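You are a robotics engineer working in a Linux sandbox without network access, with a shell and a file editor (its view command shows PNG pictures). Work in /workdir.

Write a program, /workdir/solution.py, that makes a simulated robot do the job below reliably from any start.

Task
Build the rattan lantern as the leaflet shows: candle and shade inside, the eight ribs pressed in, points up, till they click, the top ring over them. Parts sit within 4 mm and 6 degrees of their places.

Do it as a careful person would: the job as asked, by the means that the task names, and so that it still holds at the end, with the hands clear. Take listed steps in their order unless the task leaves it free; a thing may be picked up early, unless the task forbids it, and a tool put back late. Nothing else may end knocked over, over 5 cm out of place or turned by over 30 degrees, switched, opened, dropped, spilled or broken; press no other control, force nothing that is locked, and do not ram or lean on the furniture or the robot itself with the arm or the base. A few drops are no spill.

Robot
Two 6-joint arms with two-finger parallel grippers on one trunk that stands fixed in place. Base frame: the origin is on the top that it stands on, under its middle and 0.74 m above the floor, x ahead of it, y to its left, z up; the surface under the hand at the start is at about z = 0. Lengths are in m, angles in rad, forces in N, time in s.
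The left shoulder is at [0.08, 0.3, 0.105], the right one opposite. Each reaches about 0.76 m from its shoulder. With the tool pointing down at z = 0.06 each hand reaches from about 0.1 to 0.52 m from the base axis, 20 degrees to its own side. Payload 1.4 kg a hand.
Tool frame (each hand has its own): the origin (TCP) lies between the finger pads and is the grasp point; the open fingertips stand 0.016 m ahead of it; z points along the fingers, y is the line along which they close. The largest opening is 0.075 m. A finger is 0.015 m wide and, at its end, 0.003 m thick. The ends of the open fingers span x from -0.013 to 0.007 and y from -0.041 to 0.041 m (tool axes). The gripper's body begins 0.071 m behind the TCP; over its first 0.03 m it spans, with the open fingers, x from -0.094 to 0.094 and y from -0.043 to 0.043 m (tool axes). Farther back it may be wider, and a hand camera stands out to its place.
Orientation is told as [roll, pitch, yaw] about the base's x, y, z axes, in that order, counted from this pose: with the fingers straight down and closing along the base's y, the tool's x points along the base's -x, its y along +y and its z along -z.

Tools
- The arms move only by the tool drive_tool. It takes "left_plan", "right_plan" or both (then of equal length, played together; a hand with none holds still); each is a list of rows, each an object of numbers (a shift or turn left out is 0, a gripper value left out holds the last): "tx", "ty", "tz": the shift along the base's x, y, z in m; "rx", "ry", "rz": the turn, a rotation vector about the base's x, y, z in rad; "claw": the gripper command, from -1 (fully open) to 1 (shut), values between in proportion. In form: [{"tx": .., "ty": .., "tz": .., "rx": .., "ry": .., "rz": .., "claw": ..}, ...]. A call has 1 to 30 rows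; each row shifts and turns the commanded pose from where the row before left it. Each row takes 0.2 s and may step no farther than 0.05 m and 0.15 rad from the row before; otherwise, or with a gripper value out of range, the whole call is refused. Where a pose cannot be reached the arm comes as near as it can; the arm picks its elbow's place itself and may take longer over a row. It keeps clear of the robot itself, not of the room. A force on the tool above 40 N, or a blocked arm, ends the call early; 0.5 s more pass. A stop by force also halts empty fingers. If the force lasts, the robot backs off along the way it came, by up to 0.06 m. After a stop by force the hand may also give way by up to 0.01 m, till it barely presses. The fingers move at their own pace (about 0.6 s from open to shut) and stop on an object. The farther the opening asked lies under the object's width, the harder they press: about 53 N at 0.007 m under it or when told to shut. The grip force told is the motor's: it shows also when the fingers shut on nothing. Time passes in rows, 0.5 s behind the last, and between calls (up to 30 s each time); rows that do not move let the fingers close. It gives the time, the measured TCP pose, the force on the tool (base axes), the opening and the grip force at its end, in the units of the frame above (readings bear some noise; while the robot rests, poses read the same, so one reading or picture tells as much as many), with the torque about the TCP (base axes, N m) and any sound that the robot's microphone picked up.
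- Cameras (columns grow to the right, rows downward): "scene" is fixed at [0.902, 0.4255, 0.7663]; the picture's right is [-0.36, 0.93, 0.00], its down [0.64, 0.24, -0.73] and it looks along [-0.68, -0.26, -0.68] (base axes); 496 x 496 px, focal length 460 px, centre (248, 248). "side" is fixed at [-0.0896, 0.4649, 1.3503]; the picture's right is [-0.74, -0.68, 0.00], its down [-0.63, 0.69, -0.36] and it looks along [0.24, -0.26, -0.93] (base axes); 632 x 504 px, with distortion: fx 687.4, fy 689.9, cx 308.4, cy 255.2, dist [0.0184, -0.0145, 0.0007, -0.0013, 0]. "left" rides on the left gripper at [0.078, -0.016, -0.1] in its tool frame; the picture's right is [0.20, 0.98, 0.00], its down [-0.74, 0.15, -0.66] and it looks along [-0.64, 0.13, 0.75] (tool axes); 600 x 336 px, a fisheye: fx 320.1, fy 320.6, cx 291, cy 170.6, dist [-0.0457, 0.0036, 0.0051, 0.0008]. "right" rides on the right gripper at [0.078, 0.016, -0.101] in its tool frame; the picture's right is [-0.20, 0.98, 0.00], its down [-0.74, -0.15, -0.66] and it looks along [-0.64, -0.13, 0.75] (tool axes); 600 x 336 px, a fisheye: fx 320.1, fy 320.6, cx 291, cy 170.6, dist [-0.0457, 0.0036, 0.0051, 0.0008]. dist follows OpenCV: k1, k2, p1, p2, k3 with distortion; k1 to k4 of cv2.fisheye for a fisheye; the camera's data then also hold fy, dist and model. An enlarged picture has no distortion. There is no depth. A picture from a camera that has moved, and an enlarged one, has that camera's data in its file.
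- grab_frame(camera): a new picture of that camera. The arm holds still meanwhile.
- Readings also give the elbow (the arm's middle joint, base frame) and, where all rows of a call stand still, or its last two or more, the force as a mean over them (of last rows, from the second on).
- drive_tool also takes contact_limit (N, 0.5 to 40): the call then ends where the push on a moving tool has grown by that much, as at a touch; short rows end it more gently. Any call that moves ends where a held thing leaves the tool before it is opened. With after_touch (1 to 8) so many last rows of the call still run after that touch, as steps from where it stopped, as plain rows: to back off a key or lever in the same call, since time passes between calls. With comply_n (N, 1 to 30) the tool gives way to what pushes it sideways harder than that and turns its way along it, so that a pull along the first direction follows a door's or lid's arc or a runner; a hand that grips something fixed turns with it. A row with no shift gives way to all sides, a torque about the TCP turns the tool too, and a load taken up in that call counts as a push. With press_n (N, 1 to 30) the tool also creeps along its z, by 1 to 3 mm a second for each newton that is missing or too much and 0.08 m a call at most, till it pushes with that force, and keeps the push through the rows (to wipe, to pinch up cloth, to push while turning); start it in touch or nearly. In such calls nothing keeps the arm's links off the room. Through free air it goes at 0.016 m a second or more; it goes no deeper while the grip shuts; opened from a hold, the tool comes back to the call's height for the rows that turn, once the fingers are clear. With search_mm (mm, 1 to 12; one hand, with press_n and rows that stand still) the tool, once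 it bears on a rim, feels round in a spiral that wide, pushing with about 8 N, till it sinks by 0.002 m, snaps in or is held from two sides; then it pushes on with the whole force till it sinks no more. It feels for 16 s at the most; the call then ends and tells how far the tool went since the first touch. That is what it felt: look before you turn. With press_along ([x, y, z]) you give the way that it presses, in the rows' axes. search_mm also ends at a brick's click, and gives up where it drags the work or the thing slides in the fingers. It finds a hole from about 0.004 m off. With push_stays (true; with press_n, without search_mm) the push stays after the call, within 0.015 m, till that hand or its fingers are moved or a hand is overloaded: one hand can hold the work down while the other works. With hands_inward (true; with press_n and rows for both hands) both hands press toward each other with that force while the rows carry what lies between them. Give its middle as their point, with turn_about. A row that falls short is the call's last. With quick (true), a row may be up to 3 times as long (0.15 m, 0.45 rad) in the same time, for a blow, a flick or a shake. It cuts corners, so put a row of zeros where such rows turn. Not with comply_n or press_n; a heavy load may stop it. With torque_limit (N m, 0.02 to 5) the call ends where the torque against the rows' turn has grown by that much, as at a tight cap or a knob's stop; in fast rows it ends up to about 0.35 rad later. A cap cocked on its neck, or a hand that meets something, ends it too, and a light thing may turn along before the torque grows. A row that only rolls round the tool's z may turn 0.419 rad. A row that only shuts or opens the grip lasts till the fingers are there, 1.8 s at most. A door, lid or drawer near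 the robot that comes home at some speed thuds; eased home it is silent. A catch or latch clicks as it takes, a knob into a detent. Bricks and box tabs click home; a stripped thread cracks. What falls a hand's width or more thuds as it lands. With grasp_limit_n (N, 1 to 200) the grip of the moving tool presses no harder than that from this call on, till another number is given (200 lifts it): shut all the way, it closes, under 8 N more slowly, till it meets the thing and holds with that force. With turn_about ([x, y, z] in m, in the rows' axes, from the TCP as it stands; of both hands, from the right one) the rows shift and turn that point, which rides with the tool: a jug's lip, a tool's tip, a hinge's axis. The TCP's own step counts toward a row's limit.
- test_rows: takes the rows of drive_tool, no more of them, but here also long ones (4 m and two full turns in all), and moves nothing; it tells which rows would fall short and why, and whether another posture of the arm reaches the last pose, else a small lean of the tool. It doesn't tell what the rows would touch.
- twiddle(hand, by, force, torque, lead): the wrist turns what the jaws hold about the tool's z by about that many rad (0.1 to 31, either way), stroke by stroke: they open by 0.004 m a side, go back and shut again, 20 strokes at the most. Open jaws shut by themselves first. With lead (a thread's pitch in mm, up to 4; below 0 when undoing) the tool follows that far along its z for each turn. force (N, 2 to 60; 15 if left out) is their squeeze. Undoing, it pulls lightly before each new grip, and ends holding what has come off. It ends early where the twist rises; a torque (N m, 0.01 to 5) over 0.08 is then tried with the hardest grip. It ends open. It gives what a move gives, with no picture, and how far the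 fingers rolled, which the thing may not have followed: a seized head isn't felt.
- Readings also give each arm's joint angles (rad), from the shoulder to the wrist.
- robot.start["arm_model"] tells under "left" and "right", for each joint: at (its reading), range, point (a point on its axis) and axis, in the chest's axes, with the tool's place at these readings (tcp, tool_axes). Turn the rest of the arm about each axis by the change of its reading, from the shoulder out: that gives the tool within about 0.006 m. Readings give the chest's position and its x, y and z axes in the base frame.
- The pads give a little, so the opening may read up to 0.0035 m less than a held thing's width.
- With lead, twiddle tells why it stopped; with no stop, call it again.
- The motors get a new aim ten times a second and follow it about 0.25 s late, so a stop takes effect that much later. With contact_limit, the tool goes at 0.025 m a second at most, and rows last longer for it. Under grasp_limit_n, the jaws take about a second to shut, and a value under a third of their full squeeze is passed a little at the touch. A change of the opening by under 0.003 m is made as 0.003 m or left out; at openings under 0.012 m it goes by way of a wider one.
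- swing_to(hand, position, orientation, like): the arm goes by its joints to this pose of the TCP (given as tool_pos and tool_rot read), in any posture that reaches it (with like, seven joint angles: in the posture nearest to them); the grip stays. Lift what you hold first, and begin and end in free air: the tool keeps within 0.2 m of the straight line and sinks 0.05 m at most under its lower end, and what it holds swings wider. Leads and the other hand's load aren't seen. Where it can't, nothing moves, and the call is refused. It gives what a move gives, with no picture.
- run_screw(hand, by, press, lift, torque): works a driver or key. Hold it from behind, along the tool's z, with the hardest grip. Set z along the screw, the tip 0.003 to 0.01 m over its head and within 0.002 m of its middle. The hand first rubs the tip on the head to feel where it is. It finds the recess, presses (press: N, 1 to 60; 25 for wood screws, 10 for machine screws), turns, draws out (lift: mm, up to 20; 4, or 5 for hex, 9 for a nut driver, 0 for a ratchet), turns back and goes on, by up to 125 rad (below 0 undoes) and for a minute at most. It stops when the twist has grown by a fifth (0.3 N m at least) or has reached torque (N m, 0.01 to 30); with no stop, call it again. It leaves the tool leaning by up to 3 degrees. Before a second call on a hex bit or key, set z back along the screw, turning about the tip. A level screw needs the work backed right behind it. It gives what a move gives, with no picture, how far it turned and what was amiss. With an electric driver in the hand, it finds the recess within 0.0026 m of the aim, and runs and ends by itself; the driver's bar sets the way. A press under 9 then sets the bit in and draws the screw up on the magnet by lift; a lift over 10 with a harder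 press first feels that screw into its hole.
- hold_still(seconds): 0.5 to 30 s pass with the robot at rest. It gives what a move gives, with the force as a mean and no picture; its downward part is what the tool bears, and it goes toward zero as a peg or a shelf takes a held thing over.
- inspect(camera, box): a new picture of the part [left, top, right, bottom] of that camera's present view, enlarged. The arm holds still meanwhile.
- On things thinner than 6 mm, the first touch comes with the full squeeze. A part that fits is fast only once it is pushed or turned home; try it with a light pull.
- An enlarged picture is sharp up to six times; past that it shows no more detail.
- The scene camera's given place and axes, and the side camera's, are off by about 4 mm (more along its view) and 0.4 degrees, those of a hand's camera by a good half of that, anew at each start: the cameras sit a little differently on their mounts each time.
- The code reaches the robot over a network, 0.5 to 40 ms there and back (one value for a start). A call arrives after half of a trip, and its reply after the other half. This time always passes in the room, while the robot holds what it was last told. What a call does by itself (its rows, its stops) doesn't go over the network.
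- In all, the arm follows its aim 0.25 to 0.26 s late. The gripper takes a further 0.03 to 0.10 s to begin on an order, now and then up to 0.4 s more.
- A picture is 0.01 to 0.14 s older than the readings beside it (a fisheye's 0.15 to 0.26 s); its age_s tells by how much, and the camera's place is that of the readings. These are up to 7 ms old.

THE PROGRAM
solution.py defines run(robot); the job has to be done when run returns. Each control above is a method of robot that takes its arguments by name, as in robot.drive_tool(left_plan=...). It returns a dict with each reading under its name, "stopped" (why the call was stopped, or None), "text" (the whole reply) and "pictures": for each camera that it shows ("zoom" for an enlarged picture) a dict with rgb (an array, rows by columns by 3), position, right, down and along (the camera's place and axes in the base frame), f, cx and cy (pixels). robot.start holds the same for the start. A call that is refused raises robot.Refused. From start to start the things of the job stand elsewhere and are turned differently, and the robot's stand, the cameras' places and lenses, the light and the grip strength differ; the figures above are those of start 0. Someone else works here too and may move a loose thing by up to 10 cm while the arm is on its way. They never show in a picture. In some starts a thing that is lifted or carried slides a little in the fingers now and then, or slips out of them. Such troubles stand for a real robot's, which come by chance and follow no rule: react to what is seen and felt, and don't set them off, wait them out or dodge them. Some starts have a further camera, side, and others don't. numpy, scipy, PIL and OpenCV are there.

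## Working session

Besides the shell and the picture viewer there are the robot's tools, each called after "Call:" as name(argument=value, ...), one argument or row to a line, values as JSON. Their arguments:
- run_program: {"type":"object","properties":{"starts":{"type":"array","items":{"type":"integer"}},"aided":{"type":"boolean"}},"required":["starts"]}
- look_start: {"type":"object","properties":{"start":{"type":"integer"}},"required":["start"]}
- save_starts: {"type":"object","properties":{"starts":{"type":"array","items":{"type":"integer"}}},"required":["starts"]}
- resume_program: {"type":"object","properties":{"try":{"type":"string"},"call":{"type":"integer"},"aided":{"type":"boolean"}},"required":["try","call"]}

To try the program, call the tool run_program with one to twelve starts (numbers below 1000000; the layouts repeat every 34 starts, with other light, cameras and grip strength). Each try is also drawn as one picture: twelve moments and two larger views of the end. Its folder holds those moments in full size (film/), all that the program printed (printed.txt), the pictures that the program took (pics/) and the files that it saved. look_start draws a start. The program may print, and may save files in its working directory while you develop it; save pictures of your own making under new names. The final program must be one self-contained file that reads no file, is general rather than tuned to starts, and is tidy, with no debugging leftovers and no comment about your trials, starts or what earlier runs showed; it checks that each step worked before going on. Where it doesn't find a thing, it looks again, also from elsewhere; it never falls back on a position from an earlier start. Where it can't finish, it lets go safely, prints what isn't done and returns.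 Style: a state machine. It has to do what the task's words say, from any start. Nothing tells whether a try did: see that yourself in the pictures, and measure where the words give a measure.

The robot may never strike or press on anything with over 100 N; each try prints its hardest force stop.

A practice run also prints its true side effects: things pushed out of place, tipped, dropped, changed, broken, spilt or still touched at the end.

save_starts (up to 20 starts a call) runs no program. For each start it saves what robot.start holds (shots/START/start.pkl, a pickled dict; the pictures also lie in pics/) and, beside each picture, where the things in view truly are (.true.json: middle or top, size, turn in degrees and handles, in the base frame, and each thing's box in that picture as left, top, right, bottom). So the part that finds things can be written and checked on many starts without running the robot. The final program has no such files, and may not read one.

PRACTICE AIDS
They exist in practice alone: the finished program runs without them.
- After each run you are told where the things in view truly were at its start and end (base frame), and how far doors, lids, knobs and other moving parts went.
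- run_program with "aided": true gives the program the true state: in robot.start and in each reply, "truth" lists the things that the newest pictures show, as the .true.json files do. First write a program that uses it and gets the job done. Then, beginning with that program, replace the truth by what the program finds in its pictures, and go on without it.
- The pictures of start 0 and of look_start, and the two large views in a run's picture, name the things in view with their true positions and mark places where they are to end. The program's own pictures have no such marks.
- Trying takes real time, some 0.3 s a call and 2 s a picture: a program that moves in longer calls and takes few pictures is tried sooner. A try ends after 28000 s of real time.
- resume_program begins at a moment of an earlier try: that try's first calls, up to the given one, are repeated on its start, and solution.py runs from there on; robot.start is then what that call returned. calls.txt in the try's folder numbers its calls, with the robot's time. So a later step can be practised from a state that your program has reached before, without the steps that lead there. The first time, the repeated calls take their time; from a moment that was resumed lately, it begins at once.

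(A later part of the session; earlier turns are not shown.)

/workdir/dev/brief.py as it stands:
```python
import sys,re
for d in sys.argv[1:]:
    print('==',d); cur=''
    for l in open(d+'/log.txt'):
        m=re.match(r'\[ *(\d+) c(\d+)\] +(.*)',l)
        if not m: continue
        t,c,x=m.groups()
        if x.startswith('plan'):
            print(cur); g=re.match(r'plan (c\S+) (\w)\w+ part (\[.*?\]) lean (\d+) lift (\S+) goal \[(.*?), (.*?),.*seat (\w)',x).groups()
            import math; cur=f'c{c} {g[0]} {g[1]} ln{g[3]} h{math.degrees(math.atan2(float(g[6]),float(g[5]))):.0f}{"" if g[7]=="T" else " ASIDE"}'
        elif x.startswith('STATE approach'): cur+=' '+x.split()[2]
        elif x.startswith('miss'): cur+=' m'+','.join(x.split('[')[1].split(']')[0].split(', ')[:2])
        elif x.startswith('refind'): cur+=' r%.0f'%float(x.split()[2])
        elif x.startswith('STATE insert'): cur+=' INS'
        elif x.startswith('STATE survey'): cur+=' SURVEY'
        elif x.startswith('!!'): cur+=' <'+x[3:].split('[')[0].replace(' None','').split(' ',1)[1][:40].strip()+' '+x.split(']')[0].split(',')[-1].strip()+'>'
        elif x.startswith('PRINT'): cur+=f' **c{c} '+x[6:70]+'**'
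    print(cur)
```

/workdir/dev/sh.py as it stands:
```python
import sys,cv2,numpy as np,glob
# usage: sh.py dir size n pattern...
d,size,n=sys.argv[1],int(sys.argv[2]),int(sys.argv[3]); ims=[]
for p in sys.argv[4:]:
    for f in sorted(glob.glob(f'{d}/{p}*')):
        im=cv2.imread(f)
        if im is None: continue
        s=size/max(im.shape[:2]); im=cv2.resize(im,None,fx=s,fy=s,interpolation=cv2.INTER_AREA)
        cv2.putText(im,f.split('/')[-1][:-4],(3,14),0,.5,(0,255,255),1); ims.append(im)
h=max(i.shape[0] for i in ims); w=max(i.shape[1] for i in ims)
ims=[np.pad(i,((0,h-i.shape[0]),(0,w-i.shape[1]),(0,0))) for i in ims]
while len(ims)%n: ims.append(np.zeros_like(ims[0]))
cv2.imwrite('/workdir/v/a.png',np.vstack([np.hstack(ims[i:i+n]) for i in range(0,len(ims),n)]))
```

Call:
run_program(
  starts=[38,34,35,36,53,62],
)

```text
start 38: the program ran to its end; ended at 2358 s after 1085 calls; force stops 0; side effects: none; picture: runs/025_start38/film.png
truly, at the start (base frame, m): battery candle middle [0.223, 0.351, 0.047], turned 127.0 degrees; woven shade middle [0.23, 0.499, 0.062], turned 135.0 degrees; top ring middle [0.395, 0.345, 0.017], turned -90.0 degrees; cane rib middle [0.285, -0.04, 0.084], turned -90.0 degrees; cane rib middle [0.285, -0.095, 0.084], turned -90.0 degrees; cane rib middle [0.285, -0.15, 0.084], turned -90.0 degrees; cane rib middle [0.285, -0.205, 0.084], turned -90.0 degrees; cane rib middle [0.37, -0.04, 0.084], turned -90.0 degrees; cane rib middle [0.37, -0.095, 0.084], turned -90.0 degrees; cane rib middle [0.37, -0.15, 0.084], turned -90.0 degrees; cane rib middle [0.37, -0.205, 0.084], turned -90.0 degrees; lantern base middle [0.32, 0.15, 0.024], turned -90.0 degrees; leaflet middle [0.626, 0.242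, 0.133], turned -86.0 degrees; lantern work board middle [0.34, 0.15, 0.018], turned -90.0 degrees; teal work t-shirt middle [0.466, 0.698, 0.046], its own corners (two of the hem, then the upper outer ends) [[0.509, 0.797, 0.002], [0.49, 0.765, 0.002], [0.426, 0.795, 0.031], [0.44, 0.794, 0.004]], the middle of its top edge [0.445, 0.64, 0.079], 12% lying open
truly, at the end (base frame, m): battery candle middle [0.323, 0.15, 0.069], turned -26.0 degrees; woven shade middle [0.323, 0.149, 0.084], turned -45.0 degrees; top ring middle [0.395, 0.345, 0.017], turned -90.0 degrees; cane rib middle [0.362, 0.109, 0.092], turned -111.0 degrees; cane rib middle [0.379, 0.15, 0.092], turned 0.0 degrees; cane rib middle [0.282, 0.19, 0.092], turned -72.0 degrees; cane rib middle [0.363, 0.19, 0.092], turned -41.0 degrees; cane rib middle [0.393, 0.263, 0.015], turned -105.0 degrees; cane rib middle [0.322, 0.093, 0.092], turned 52.0 degrees; cane rib middle [0.323, 0.207, 0.092], turned -11.0 degrees; cane rib middle [0.265, 0.15, 0.092], turned -77.0 degrees; lantern base middle [0.322, 0.15, 0.024], turned -90.0 degrees; lantern work board middle [0.34, 0.15, 0.018], turned -90.0 degrees; teal work t-shirt middle [0.466, 0.698, 0.046], its own corners (two of the hem, then the upper outer ends) [[0.509, 0.797, 0.002], [0.49, 0.765, 0.002], [0.426, 0.795, 0.031], [0.44, 0.794, 0.004]], the middle of its top edge [0.445, 0.64, 0.079], 12% lying open
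DROP candle carry 12 14 [-1.0, 23.0, 59.0]
carry: dropped
DROP shade carry 12 17 [17.0, 117.0, 156.0]
carry: dropped
grasp: the shade is not in the fingers
approach: the shade is not where it was seen
survey: no loose shade is in sight
DROP rib grasp 3 9 [51.0, -361.0, 43.0]
grasp: dropped
DROP rib carry 12 14 [68.0, 33.0, 64.0]
carry: dropped
DROP rib grasp 3 8 [-32.0, -195.0, 46.0]
grasp: dropped
DROP rib carry 5 15 [118.0, -247.0, 122.0]
carry: dropped
DROP rib carry 4 11 [2.0, -161.0, 119.0]
carry: dropped
approach: the rib is not where it was seen
The rib is laid down, to be taken anew.
The rib is laid down, to be taken anew.
approach: the rib is not where it was seen
choose: no arm can take the rib as it lies
choose: no arm can take the rib as it lies
choose: no arm can take the rib as it lies
choose: no arm can take the rib as it lies
choose: no arm can take the rib as it lies
choose: no arm can take the rib as it lies
choose: no arm can take the rib as it lies
choose: no arm can take the rib as it lies
choose: no arm can take the rib as it lies
choose: no arm can take the rib as it lies
choose: no arm can take the rib as it lies
Not done: rib, ring
1991 s, 1085 calls

start 34: the program ran to its end; ended at 4102 s after 1726 calls; force stops 0; side effects: none; picture: runs/025_start34/film.png
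truly, at the start (base frame, m): battery candle middle [0.251, 0.382, 0.047], turned -117.0 degrees; woven shade middle [0.229, 0.511, 0.062], turned 80.0 degrees; top ring middle [0.395, 0.345, 0.017], turned -90.0 degrees; cane rib middle [0.285, -0.04, 0.084], turned -90.0 degrees; cane rib middle [0.285, -0.095, 0.084], turned -90.0 degrees; cane rib middle [0.285, -0.15, 0.084], turned -90.0 degrees; cane rib middle [0.285, -0.205, 0.084], turned -90.0 degrees; cane rib middle [0.37, -0.04, 0.084], turned -90.0 degrees; cane rib middle [0.37, -0.095, 0.084], turned -90.0 degrees; cane rib middle [0.37, -0.15, 0.084], turned -90.0 degrees; cane rib middle [0.37, -0.205, 0.084], turned -90.0 degrees; lantern base middle [0.32, 0.15, 0.024], turned -90.0 degrees; lantern work board middle [0.34, 0.15, 0.018], turned -90.0 degrees; leaflet middle [0.626, 0.228, 0.133], turned -88.0 degrees; teal work t-shirt middle [0.466, 0.698, 0.046], its own corners (two of the hem, then the upper outer ends) [[0.509, 0.797, 0.002], [0.49, 0.765, 0.002], [0.426, 0.795, 0.031], [0.44, 0.794, 0.004]], the middle of its top edge [0.445, 0.64, 0.079], 12% lying open; tape gun board middle [0.275, -0.05, -0.216], turned -90.0 degrees
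truly, at the end (base frame, m): battery candle middle [0.323, 0.15, 0.069], turned 163.0 degrees; woven shade middle [0.324, 0.151, 0.084], turned -34.0 degrees; top ring middle [0.322, 0.15, 0.144], turned 45.0 degrees; cane rib middle [0.379, 0.15, 0.092], turned -32.0 degrees; cane rib middle [0.282, 0.19, 0.092], turned -81.0 degrees; cane rib middle [0.362, 0.11, 0.092], turned -73.0 degrees; cane rib middle [0.322, 0.093, 0.092], turned 6.0 degrees; cane rib middle [0.362, 0.19, 0.092], turned -56.0 degrees; cane rib middle [0.265, 0.15, 0.092], turned -37.0 degrees; cane rib middle [0.322, 0.207, 0.092], turned -41.0 degrees; cane rib middle [0.282, 0.11, 0.092], turned -57.0 degrees; lantern base middle [0.322, 0.15, 0.024], turned -90.0 degrees; lantern work board middle [0.34, 0.15, 0.018], turned -90.0 degrees; teal work t-shirt middle [0.466, 0.698, 0.046], its own corners (two of the hem, then the upper outer ends) [[0.509, 0.797, 0.002], [0.49, 0.765, 0.002], [0.426, 0.795, 0.031], [0.44, 0.794, 0.004]], the middle of its top edge [0.445, 0.64, 0.079], 12% lying open
DROP candle grasp 3 9 [-72.0, 234.0, 28.0]
grasp: dropped
DROP shade carry 19 19 [-1.0, 2.0, 113.0]
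carry: dropped
survey: no loose shade is in sight
survey: no loose shade is in sight
survey: no loose shade is in sight
survey: no loose shade is in sight
survey: no loose shade is in sight
survey: no loose shade is in sight
survey: no loose shade is in sight
survey: no loose shade is in sight
survey: the left arm stopped: out of reach
DROP rib carry 21 28 [56.0, 45.0, 224.0]
carry: dropped
DROP rib grasp 3 10 [49.0, -246.0, 29.0]
grasp: dropped
The rib is laid down, to be taken anew.
DROP rib carry 3 9 [65.0, -185.0, 105.0]
carry: dropped
DROP rib grasp 5 9 [-36.0, -357.0, 59.0]
grasp: dropped
DROP ring carry 8 16 [69.0, 80.0, 269.0]
carry: dropped
grasp: the left arm stopped: stopped in row 7 (left hand): the held thing left the tool; the commanded pose is now the measured one
The lantern is built.
3579 s, 1726 calls

start 35: the program ran to its end; ended at 1453 s after 825 calls; force stops 0; side effects: none; picture: runs/025_start35/film.png
truly, at the start (base frame, m): battery candle middle [0.138, 0.184, 0.022], turned -89.0 degrees; woven shade middle [0.244, 0.495, 0.062], turned 10.0 degrees; top ring middle [0.395, 0.345, 0.017], turned -90.0 degrees; cane rib middle [0.285, -0.04, 0.084], turned -90.0 degrees; cane rib middle [0.285, -0.095, 0.084], turned -90.0 degrees; cane rib middle [0.285, -0.15, 0.084], turned -90.0 degrees; cane rib middle [0.285, -0.205, 0.084], turned -90.0 degrees; cane rib middle [0.37, -0.04, 0.084], turned -90.0 degrees; cane rib middle [0.37, -0.095, 0.084], turned -90.0 degrees; cane rib middle [0.37, -0.15, 0.084], turned -90.0 degrees; cane rib middle [0.37, -0.205, 0.084], turned -90.0 degrees; lantern base middle [0.32, 0.15, 0.024], turned -90.0 degrees; lantern work board middle [0.34, 0.15, 0.018], turned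 -90.0 degrees; leaflet middle [0.595, 0.138, 0.133], turned -90.0 degrees; teal work t-shirt middle [0.466, 0.698, 0.046], its own corners (two of the hem, then the upper outer ends) [[0.509, 0.797, 0.002], [0.49, 0.765, 0.002], [0.426, 0.795, 0.031], [0.44, 0.794, 0.004]], the middle of its top edge [0.445, 0.64, 0.079], 12% lying open
truly, at the end (base frame, m): battery candle middle [0.322, 0.151, 0.069], turned -158.0 degrees; woven shade middle [0.321, 0.151, 0.084], turned -101.0 degrees; top ring middle [0.321, 0.15, 0.144], turned -136.0 degrees; cane rib middle [0.378, 0.15, 0.092], turned -32.0 degrees; cane rib middle [0.281, 0.192, 0.092], turned -71.0 degrees; cane rib middle [0.362, 0.191, 0.092], turned -60.0 degrees; cane rib middle [0.32, 0.094, 0.092], turned 138.0 degrees; cane rib middle [0.264, 0.151, 0.092], turned -66.0 degrees; cane rib middle [0.361, 0.11, 0.092], turned -114.0 degrees; cane rib middle [0.321, 0.208, 0.092], turned -19.0 degrees; cane rib middle [0.28, 0.111, 0.092], turned -113.0 degrees; lantern base middle [0.321, 0.151, 0.024], turned -91.0 degrees; lantern work board middle [0.341, 0.15, 0.018], turned -90.0 degrees; teal work t-shirt middle [0.466, 0.698, 0.046], its own corners (two of the hem, then the upper outer ends) [[0.509, 0.797, 0.002], [0.49, 0.765, 0.002], [0.426, 0.795, 0.031], [0.44, 0.794, 0.004]], the middle of its top edge [0.445, 0.64, 0.079], 12% lying open
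DROP candle carry 3 10 [-115.0, 58.0, 86.0]
carry: dropped
The candle is laid down, to be taken anew.
DROP shade grasp 6 10 [-74.0, 348.0, 71.0]
grasp: dropped
DROP rib carry 7 22 [149.0, -187.0, 172.0]
carry: dropped
DROP rib carry 18 19 [58.0, -62.0, 54.0]
carry: dropped
approach: the rib is not where it was seen
DROP rib grasp 6 10 [139.0, -210.0, 71.0]
grasp: dropped
DROP ring carry 5 14 [86.0, 116.0, 205.0]
carry: dropped
The lantern is built.
1444 s, 825 calls

start 36: the program ran to its end; ended at 1480 s after 807 calls; force stops 0; side effects: none; picture: runs/025_start36/film.png
truly, at the start (base frame, m): battery candle middle [0.202, 0.429, 0.047], turned 134.0 degrees; woven shade middle [0.31, 0.485, 0.062], turned -90.0 degrees; top ring middle [0.395, 0.345, 0.017], turned -90.0 degrees; cane rib middle [0.285, -0.04, 0.084], turned -90.0 degrees; cane rib middle [0.285, -0.095, 0.084], turned -90.0 degrees; cane rib middle [0.285, -0.15, 0.084], turned -90.0 degrees; cane rib middle [0.285, -0.205, 0.084], turned -90.0 degrees; cane rib middle [0.37, -0.04, 0.084], turned -90.0 degrees; cane rib middle [0.37, -0.095, 0.084], turned -90.0 degrees; cane rib middle [0.37, -0.15, 0.084], turned -90.0 degrees; cane rib middle [0.37, -0.205, 0.084], turned -90.0 degrees; lantern base middle [0.32, 0.15, 0.024], turned -90.0 degrees; lantern work board middle [0.34, 0.15, 0.018], turned -90.0 degrees; leaflet middle [0.631, 0.22, 0.133], turned -91.0 degrees; teal work t-shirt middle [0.466, 0.698, 0.046], its own corners (two of the hem, then the upper outer ends) [[0.509, 0.797, 0.002], [0.49, 0.765, 0.002], [0.426, 0.795, 0.031], [0.44, 0.794, 0.004]], the middle of its top edge [0.445, 0.64, 0.079], 12% lying open
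truly, at the end (base frame, m): battery candle middle [0.322, 0.15, 0.069], turned 116.0 degrees; woven shade middle [0.322, 0.151, 0.084], turned -161.0 degrees; top ring middle [0.322, 0.151, 0.144], turned -134.0 degrees; cane rib middle [0.379, 0.151, 0.092], turned -58.0 degrees; cane rib middle [0.363, 0.11, 0.092], turned -72.0 degrees; cane rib middle [0.282, 0.109, 0.092], turned -54.0 degrees; cane rib middle [0.265, 0.149, 0.092], turned -25.0 degrees; cane rib middle [0.361, 0.191, 0.092], turned -57.0 degrees; cane rib middle [0.281, 0.19, 0.092], turned -22.0 degrees; cane rib middle [0.321, 0.207, 0.092], turned -15.0 degrees; cane rib middle [0.323, 0.093, 0.092], turned 10.0 degrees; lantern base middle [0.322, 0.15, 0.024], turned -89.0 degrees; lantern work board middle [0.34, 0.15, 0.018], turned -90.0 degrees; teal work t-shirt middle [0.466, 0.698, 0.046], its own corners (two of the hem, then the upper outer ends) [[0.509, 0.797, 0.002], [0.49, 0.765, 0.002], [0.426, 0.795, 0.031], [0.44, 0.794, 0.004]], the middle of its top edge [0.445, 0.64, 0.079], 12% lying open
DROP candle grasp 7 10 [-115.0, 279.0, 82.0]
grasp: dropped
DROP shade grasp 5 10 [-9.0, 334.0, 57.0]
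grasp: dropped
DROP rib grasp 7 8 [50.0, -354.0, 101.0]
grasp: dropped
DROP rib grasp 9 10 [-32.0, -194.0, 110.0]
grasp: dropped
DROP ring carry 6 15 [74.0, 82.0, 219.0]
carry: dropped
survey: no loose ring is in sight
approach: the ring is not where it was seen
The lantern is built.
1431 s, 807 calls

start 53: the program ran to its end; ended at 782 s after 329 calls; force stops 0; side effects: none; picture: runs/025_start53/film.png
truly, at the start (base frame, m): battery candle middle [0.238, 0.347, 0.047], turned -76.0 degrees; woven shade middle [0.244, 0.466, 0.062], turned 71.0 degrees; top ring middle [0.395, 0.295, 0.017], turned -90.0 degrees; cane rib middle [0.285, -0.09, 0.084], turned -90.0 degrees; cane rib middle [0.285, -0.145, 0.084], turned -90.0 degrees; cane rib middle [0.285, -0.2, 0.084], turned -90.0 degrees; cane rib middle [0.281, -0.261, 0.084], turned -87.0 degrees; cane rib middle [0.37, -0.09, 0.084], turned -90.0 degrees; cane rib middle [0.37, -0.145, 0.084], turned -90.0 degrees; cane rib middle [0.37, -0.2, 0.084], turned -90.0 degrees; cane rib middle [0.37, -0.255, 0.084], turned -90.0 degrees; lantern base middle [0.32, 0.1, 0.024], turned -90.0 degrees; lantern work board middle [0.34, 0.1, 0.018], turned -90.0 degrees; leaflet middle [0.604, 0.084, 0.133], turned -92.0 degrees; teal work t-shirt middle [0.466, 0.648, 0.046], its own corners (two of the hem, then the upper outer ends) [[0.509, 0.747, 0.002], [0.49, 0.715, 0.002], [0.426, 0.745, 0.031], [0.44, 0.744, 0.004]], the middle of its top edge [0.445, 0.59, 0.079], 12% lying open
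truly, at the end (base frame, m): battery candle middle [0.321, 0.1, 0.069], turned -76.0 degrees; woven shade middle [0.481, 0.485, 0.054], turned -153.0 degrees; top ring middle [0.395, 0.295, 0.017], turned -90.0 degrees; cane rib middle [0.285, -0.09, 0.084], turned -90.0 degrees; cane rib middle [0.285, -0.145, 0.084], turned -90.0 degrees; cane rib middle [0.285, -0.2, 0.084], turned -90.0 degrees; cane rib middle [0.281, -0.261, 0.084], turned -87.0 degrees; cane rib middle [0.37, -0.09, 0.084], turned -90.0 degrees; cane rib middle [0.37, -0.145, 0.084], turned -90.0 degrees; cane rib middle [0.37, -0.2, 0.084], turned -90.0 degrees; cane rib middle [0.37, -0.255, 0.084], turned -90.0 degrees; teal work t-shirt middle [0.466, 0.649, 0.045], its own corners (two of the hem, then the upper outer ends) [[0.509, 0.747, 0.002], [0.49, 0.715, 0.002], [0.427, 0.746, 0.03], [0.44, 0.744, 0.004]], the middle of its top edge [0.445, 0.59, 0.078], 12% lying open; lantern base middle [0.32, 0.1, 0.024], turned -90.0 degrees; lantern work board middle [0.34, 0.1, 0.018], turned -90.0 degrees
DROP candle grasp 5 8 [-85.0, 253.0, 74.0]
grasp: dropped
DROP shade carry 7 20 [64.0, 260.0, 177.0]
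carry: dropped
approach: the shade is not where it was seen
grasp: the shade's place is unsure
approach: the shade is not where it was seen
choose: no arm can take the shade as it lies
choose: no arm can take the shade as it lies
choose: no arm can take the shade as it lies
choose: no arm can take the shade as it lies
choose: no arm can take the shade as it lies
choose: no arm can take the shade as it lies
choose: no arm can take the shade as it lies
choose: no arm can take the shade as it lies
Not done: shade, rib, rib, rib, rib, rib, rib, rib, rib, ring
834 s, 329 calls

start 62: the program ran to its end; ended at 3185 s after 1382 calls; force stops 0; side effects: none; picture: runs/025_start62/film.png
truly, at the start (base frame, m): battery candle middle [0.204, 0.154, 0.047], turned 160.0 degrees; woven shade middle [0.253, 0.371, 0.062], turned -105.0 degrees; top ring middle [0.395, 0.244, 0.017], turned -90.0 degrees; cane rib middle [0.285, -0.14, 0.084], turned -90.0 degrees; cane rib middle [0.285, -0.195, 0.084], turned -90.0 degrees; cane rib middle [0.279, -0.257, 0.083], turned -34.0 degrees; cane rib middle [0.292, -0.312, 0.083], turned -103.0 degrees; cane rib middle [0.37, -0.14, 0.084], turned -90.0 degrees; cane rib middle [0.37, -0.195, 0.084], turned -90.0 degrees; cane rib middle [0.37, -0.25, 0.084], turned -90.0 degrees; cane rib middle [0.37, -0.305, 0.084], turned -90.0 degrees; lantern base middle [0.32, 0.05, 0.024], turned -90.0 degrees; leaflet middle [0.629, 0.1, 0.133], turned -90.0 degrees; lantern work board middle [0.34, 0.05, 0.018], turned -90.0 degrees; teal work t-shirt middle [0.466, 0.598, 0.046], its own corners (two of the hem, then the upper outer ends) [[0.509, 0.697, 0.002], [0.49, 0.665, 0.002], [0.426, 0.695,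 0.031], [0.44, 0.694, 0.004]], the middle of its top edge [0.445, 0.54, 0.079], 12% lying open
truly, at the end (base frame, m): battery candle middle [0.321, 0.049, 0.069], turned 113.0 degrees; woven shade middle [0.321, 0.047, 0.084], turned 30.0 degrees; top ring middle [0.32, 0.049, 0.144], turned 45.0 degrees; cane rib middle [0.28, 0.007, 0.092], turned -160.0 degrees; cane rib middle [0.377, 0.049, 0.092], turned -79.0 degrees; cane rib middle [0.32, -0.009, 0.092], turned -26.0 degrees; cane rib middle [0.263, 0.047, 0.092], turned -167.0 degrees; cane rib middle [0.319, 0.105, 0.092], turned -29.0 degrees; cane rib middle [0.359, 0.089, 0.092], turned -49.0 degrees; cane rib middle [0.279, 0.088, 0.092], turned 11.0 degrees; cane rib middle [0.361, 0.009, 0.092], turned -175.0 degrees; teal work t-shirt middle [0.466, 0.598, 0.046], its own corners (two of the hem, then the upper outer ends) [[0.509, 0.697, 0.002], [0.49, 0.665, 0.002], [0.426, 0.695, 0.031], [0.44, 0.694, 0.004]], the middle of its top edge [0.445, 0.54, 0.079], 12% lying open
DROP candle grasp 6 10 [-113.0, 109.0, 73.0]
grasp: dropped
approach: the shade is not where it was seen
DROP shade carry 8 17 [60.0, 162.0, 214.0]
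carry: dropped
survey: no loose shade is in sight
survey: no loose shade is in sight
approach: the shade is not where it was seen
grasp: the shade is not in the fingers
DROP rib carry 18 19 [58.0, 47.0, 51.0]
carry: dropped
DROP rib carry 7 13 [-94.0, -13.0, 97.0]
carry: dropped
DROP rib grasp 6 10 [-37.0, -248.0, 69.0]
grasp: dropped
approach: the rib is not where it was seen
DROP rib carry 12 14 [63.0, -91.0, 55.0]
carry: dropped
The rib is laid down, to be taken anew.
The rib is laid down, to be taken anew.
The rib is laid down, to be taken anew.
DROP ring carry 7 14 [73.0, 84.0, 244.0]
carry: dropped
The lantern is built.
2637 s, 1382 calls
```

```bash
cd /workdir; python3 dev/brief.py runs/025_start{38,53,34,62} | sed -E 's/ m-?[0-9.]+,-?[0-9.]+/./g; s/\*\*//g; s/is not where it was seen/GONE/g; s/choose: no arm can take the/NOARM/g; s/as it lies//g' | grep -n "DROP\|GONE\|ASIDE\|==\|NOARM" | cut -c1-420; ls runs/025_start38/film runs/025_start53/film
```

```text
1:== runs/025_start38
3:c68 c1.1 l ln30 h0 candle r1 r4 r1 r0 c83 DROP candle carry 12 14 [-1.0, 23.0, 59.0] c84 carry: dropped SURVEY
5:c134 c0.5 l ln30 h-180 shade r2 r2 r2 r1 <thud 1.0> c147 DROP shade carry 12 17 [17.0, 117.0, 156.0] c148 carry: dropped SURVEY
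7:c226 c3.3 l ln75 h-180 shade c228 approach: the shade GONE SURVEY c345 survey: no loose shade is in sight SURVEY
9:c400 c1.1 r ln59 h90 rib r7 r7 r6 r3 r6 r5 r1 c417 DROP rib grasp 3 9 [51.0, -361.0, 43.0] c418 grasp: dropped SURVEY
11:c469 c1.1 r ln59 h45 rib r6 r5 r2 r1 c482 DROP rib carry 12 14 [68.0, 33.0, 64.0] c483 carry: dropped SURVEY
13:c533 c1.2 l ln52 h0 rib r7 r3 r1 r0 c546 DROP rib grasp 3 8 [-32.0, -195.0, 46.0] c547 grasp: dropped SURVEY
16:c641 c1.5 l ln66 h-45 rib r4 r10 r2 r4 r3 <thud 0.5> c657 DROP rib carry 5 15 [118.0, -247.0, 122.0] c658 carry: dropped SURVEY
18:c703 c2.7 l ln55 h-180 rib r5 r0 r3 r1 <thud -0.4> c719 DROP rib carry 4 11 [2.0, -161.0, 119.0] c720 carry: dropped SURVEY
19:c737 c4.8 r ln65 h-180 rib c739 approach: the rib GONE SURVEY
20:c756 c5.5 l ln65 h97 ASIDE rib r5 r0 r2 r2 c772 The rib is laid down, to be taken anew.
22:c812 c3.7 l ln65 h-45 ASIDE rib r5 r2 r0 r0 c829 The rib is laid down, to be taken anew.
24:c881 c20.4 r ln115 h-88 ASIDE rib c885 approach: the rib GONE SURVEY c936 NOARM rib  SURVEY c951 NOARM rib  SURVEY c966 NOARM rib  SURVEY c981 NOARM rib  SURVEY c997 NOARM rib  SURVEY c1011 NOARM rib  SURVEY c1025 NOARM rib  SURVEY c1039 NOARM rib  SURVEY c1053 NOARM rib  SURVEY c1068 NOARM rib  SURVEY c1083 NOARM rib  c1085 Not done: rib, ring c1085 1991 s, 1085 calls
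25:== runs/025_start53
27:c66 c1.1 l ln30 h0 candle r5 r4 r1 r2 c78 DROP candle grasp 5 8 [-85.0, 253.0, 74.0] c79 grasp: dropped SURVEY
29:c125 c0.5 l ln40 h-180 shade r10 r7 r1 r0 r3 <thud 0.0> c142 DROP shade carry 7 20 [64.0, 260.0, 177.0] c143 carry: dropped SURVEY
30:c156 c2.3 l ln120 h104 ASIDE shade c158 approach: the shade GONE SURVEY
31:c204 c2.0 l ln105 h108 ASIDE shade r6 r2 r9 r8 r9 c216 grasp: the shade's place is unsure SURVEY
32:c231 c4.2 l ln75 h97 ASIDE shade c233 approach: the shade GONE SURVEY c247 NOARM shade  SURVEY c258 NOARM shade  SURVEY c270 NOARM shade  SURVEY c281 NOARM shade  SURVEY c293 NOARM shade  SURVEY c305 NOARM shade  SURVEY c316 NOARM shade  SURVEY c327 NOARM shade  c329 Not done: shade, rib, rib, rib, rib, rib, rib, rib, rib, ring c329 834 s, 329 calls
33:== runs/025_start34
35:c65 c1.0 l ln30 h0 candle r4 r2 r1 r1 c77 DROP candle grasp 3 9 [-72.0, 234.0, 28.0] c78 grasp: dropped.... INS
36:c109 c0.5 l ln30 h-180 shade r1 r1 r1 r0 c123 DROP shade carry 19 19 [-1.0, 2.0, 113.0] c124 carry: dropped SURVEY c231 survey: no loose shade is in sight SURVEY c339 survey: no loose shade is in sight SURVEY c442 survey: no loose shade is in sight SURVEY c551 survey: no loose shade is in sight SURVEY c660 survey: no loose shade is in sight SURVEY c767 survey: no loose shade is in sight SURVEY c872 survey: no loos
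38:c1092 c1.2 r ln59 h90 rib r3 r6 r4 r3 <thud 0.2> c1104 DROP rib carry 21 28 [56.0, 45.0, 224.0] c1105 carry: dropped SURVEY
41:c1234 c1.3 r ln52 h45 rib r6 r4 r2 r2 c1245 DROP rib grasp 3 10 [49.0, -246.0, 29.0] c1246 grasp: dropped SURVEY
42:c1265 c11.4 l ln90 h101 ASIDE rib r3 r2 r1 r1 c1282 The rib is laid down, to be taken anew.
45:c1355 c1.2 l ln52 h-45 rib r4 r2 r2 r2 c1369 DROP rib carry 3 9 [65.0, -185.0, 105.0] c1370 carry: dropped SURVEY
48:c1515 c1.8 l ln59 h-90 rib r3 r4 r3 r1 c1528 DROP rib grasp 5 9 [-36.0, -357.0, 59.0] c1529 grasp: dropped SURVEY
51:c1630 c0.9 l ln30 h0 ring r5 r1 r0 r1 <thud 1.6> c1644 DROP ring carry 8 16 [69.0, 80.0, 269.0] c1645 carry: dropped SURVEY
54:== runs/025_start62
56:c66 c0.7 r ln45 h0 candle r2 r5 r1 r2 c79 DROP candle grasp 6 10 [-113.0, 109.0, 73.0] c80 grasp: dropped SURVEY
58:c130 c0.6 l ln40 h-180 shade r9 c136 approach: the shade GONE SURVEY
59:c150 c0.6 l ln30 h-180 shade r6 r3 r3 r1 <thud -1.2> c162 DROP shade carry 8 17 [60.0, 162.0, 214.0] c163 carry: dropped SURVEY c267 survey: no loose shade is in sight SURVEY c372 survey: no loose shade is in sight SURVEY
60:c482 c2.4 l ln105 h103 ASIDE shade c484 approach: the shade GONE SURVEY
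61:c501 c2.6 l ln55 h90 ASIDE shade r5 r2 r3 r0 c511 grasp: the shade is not in the fingers SURVEY
63:c598 c0.9 r ln52 h45 rib r3 r5 r3 r2 c610 DROP rib carry 18 19 [58.0, 47.0, 51.0] c611 carry: dropped SURVEY
66:c732 c1.7 l ln55 h135 rib r4 r0 r4 r1 <thud 0.6> c747 DROP rib carry 7 13 [-94.0, -13.0, 97.0] c748 carry: dropped SURVEY
68:c800 c1.4 l ln59 h-0 rib r4 r4 r2 r1 c814 DROP rib grasp 6 10 [-37.0, -248.0, 69.0] c815 grasp: dropped SURVEY
71:c900 c3.8 l ln65 h-45 rib c904 approach: the rib GONE SURVEY
72:c1017 c4.3 r ln45 h-45 rib r6 r1 r2 r2 c1029 DROP rib carry 12 14 [63.0, -91.0, 55.0] c1030 carry: dropped SURVEY
73:c1138 c5.9 l ln90 h101 ASIDE rib r4 r3 r1 r2 c1153 The rib is laid down, to be taken anew.
74:c1153 c6.5 l ln65 h85 ASIDE rib r3 r2 r2 r2 c1171 The rib is laid down, to be taken anew.
77:c1251 c4.6 l ln90 h-91 ASIDE rib r3 r3 r2 r2 c1268 The rib is laid down, to be taken anew.
79:c1307 c0.8 l ln30 h-180 ring r2 r2 r4 r2 c1321 DROP ring carry 7 14 [73.0, 84.0, 244.0] c1322 carry: dropped SURVEY
runs/025_start38/film:
00_0s.png
01_80s.png
02_258s.png
03_457s.png
04_704s.png
05_994s.png
06_1261s.png
07_1827s.png
08_2044s.png
09_2155s.png
10_2281s.png
11_2358s.png

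runs/025_start53/film:
00_0s.png
01_48s.png
02_81s.png
03_126s.png
04_164s.png
05_248s.png
06_310s.png
07_418s.png
08_510s.png
09_643s.png
10_717s.png
11_782s.png
```

```bash
cd /workdir; rm -f /tmp/x/*; for f in 03_126s 04_164s 05_248s 06_310s; do cp runs/025_start53/film/$f.png /tmp/x/a53_$f.png; done; for f in 02_258s 03_457s 04_704s 11_2358s; do cp runs/025_start38/film/$f.png /tmp/x/b38_$f.png; done; ls runs/025_start34/film runs/025_start62/film | tr '\n' ' '; cp runs/025_start34/film/0[2-3]* /tmp/x/; for f in runs/025_start62/film/0[2-3]*; do cp $f /tmp/x/c62_$(basename $f); done; python3 dev/sh.py /tmp/x 480 4 ""
```

```text
runs/025_start34/film: 00_0s.png 01_122s.png 02_433s.png 03_857s.png 04_1219s.png 05_1622s.png 06_2176s.png 07_2481s.png 08_2782s.png 09_3203s.png 10_3800s.png 11_4102s.png  runs/025_start62/film: 00_0s.png 01_117s.png 02_262s.png 03_612s.png 04_857s.png 05_1251s.png 06_1492s.png 07_2010s.png 08_2188s.png 09_2546s.png 10_2780s.png 11_3185s.png 
```

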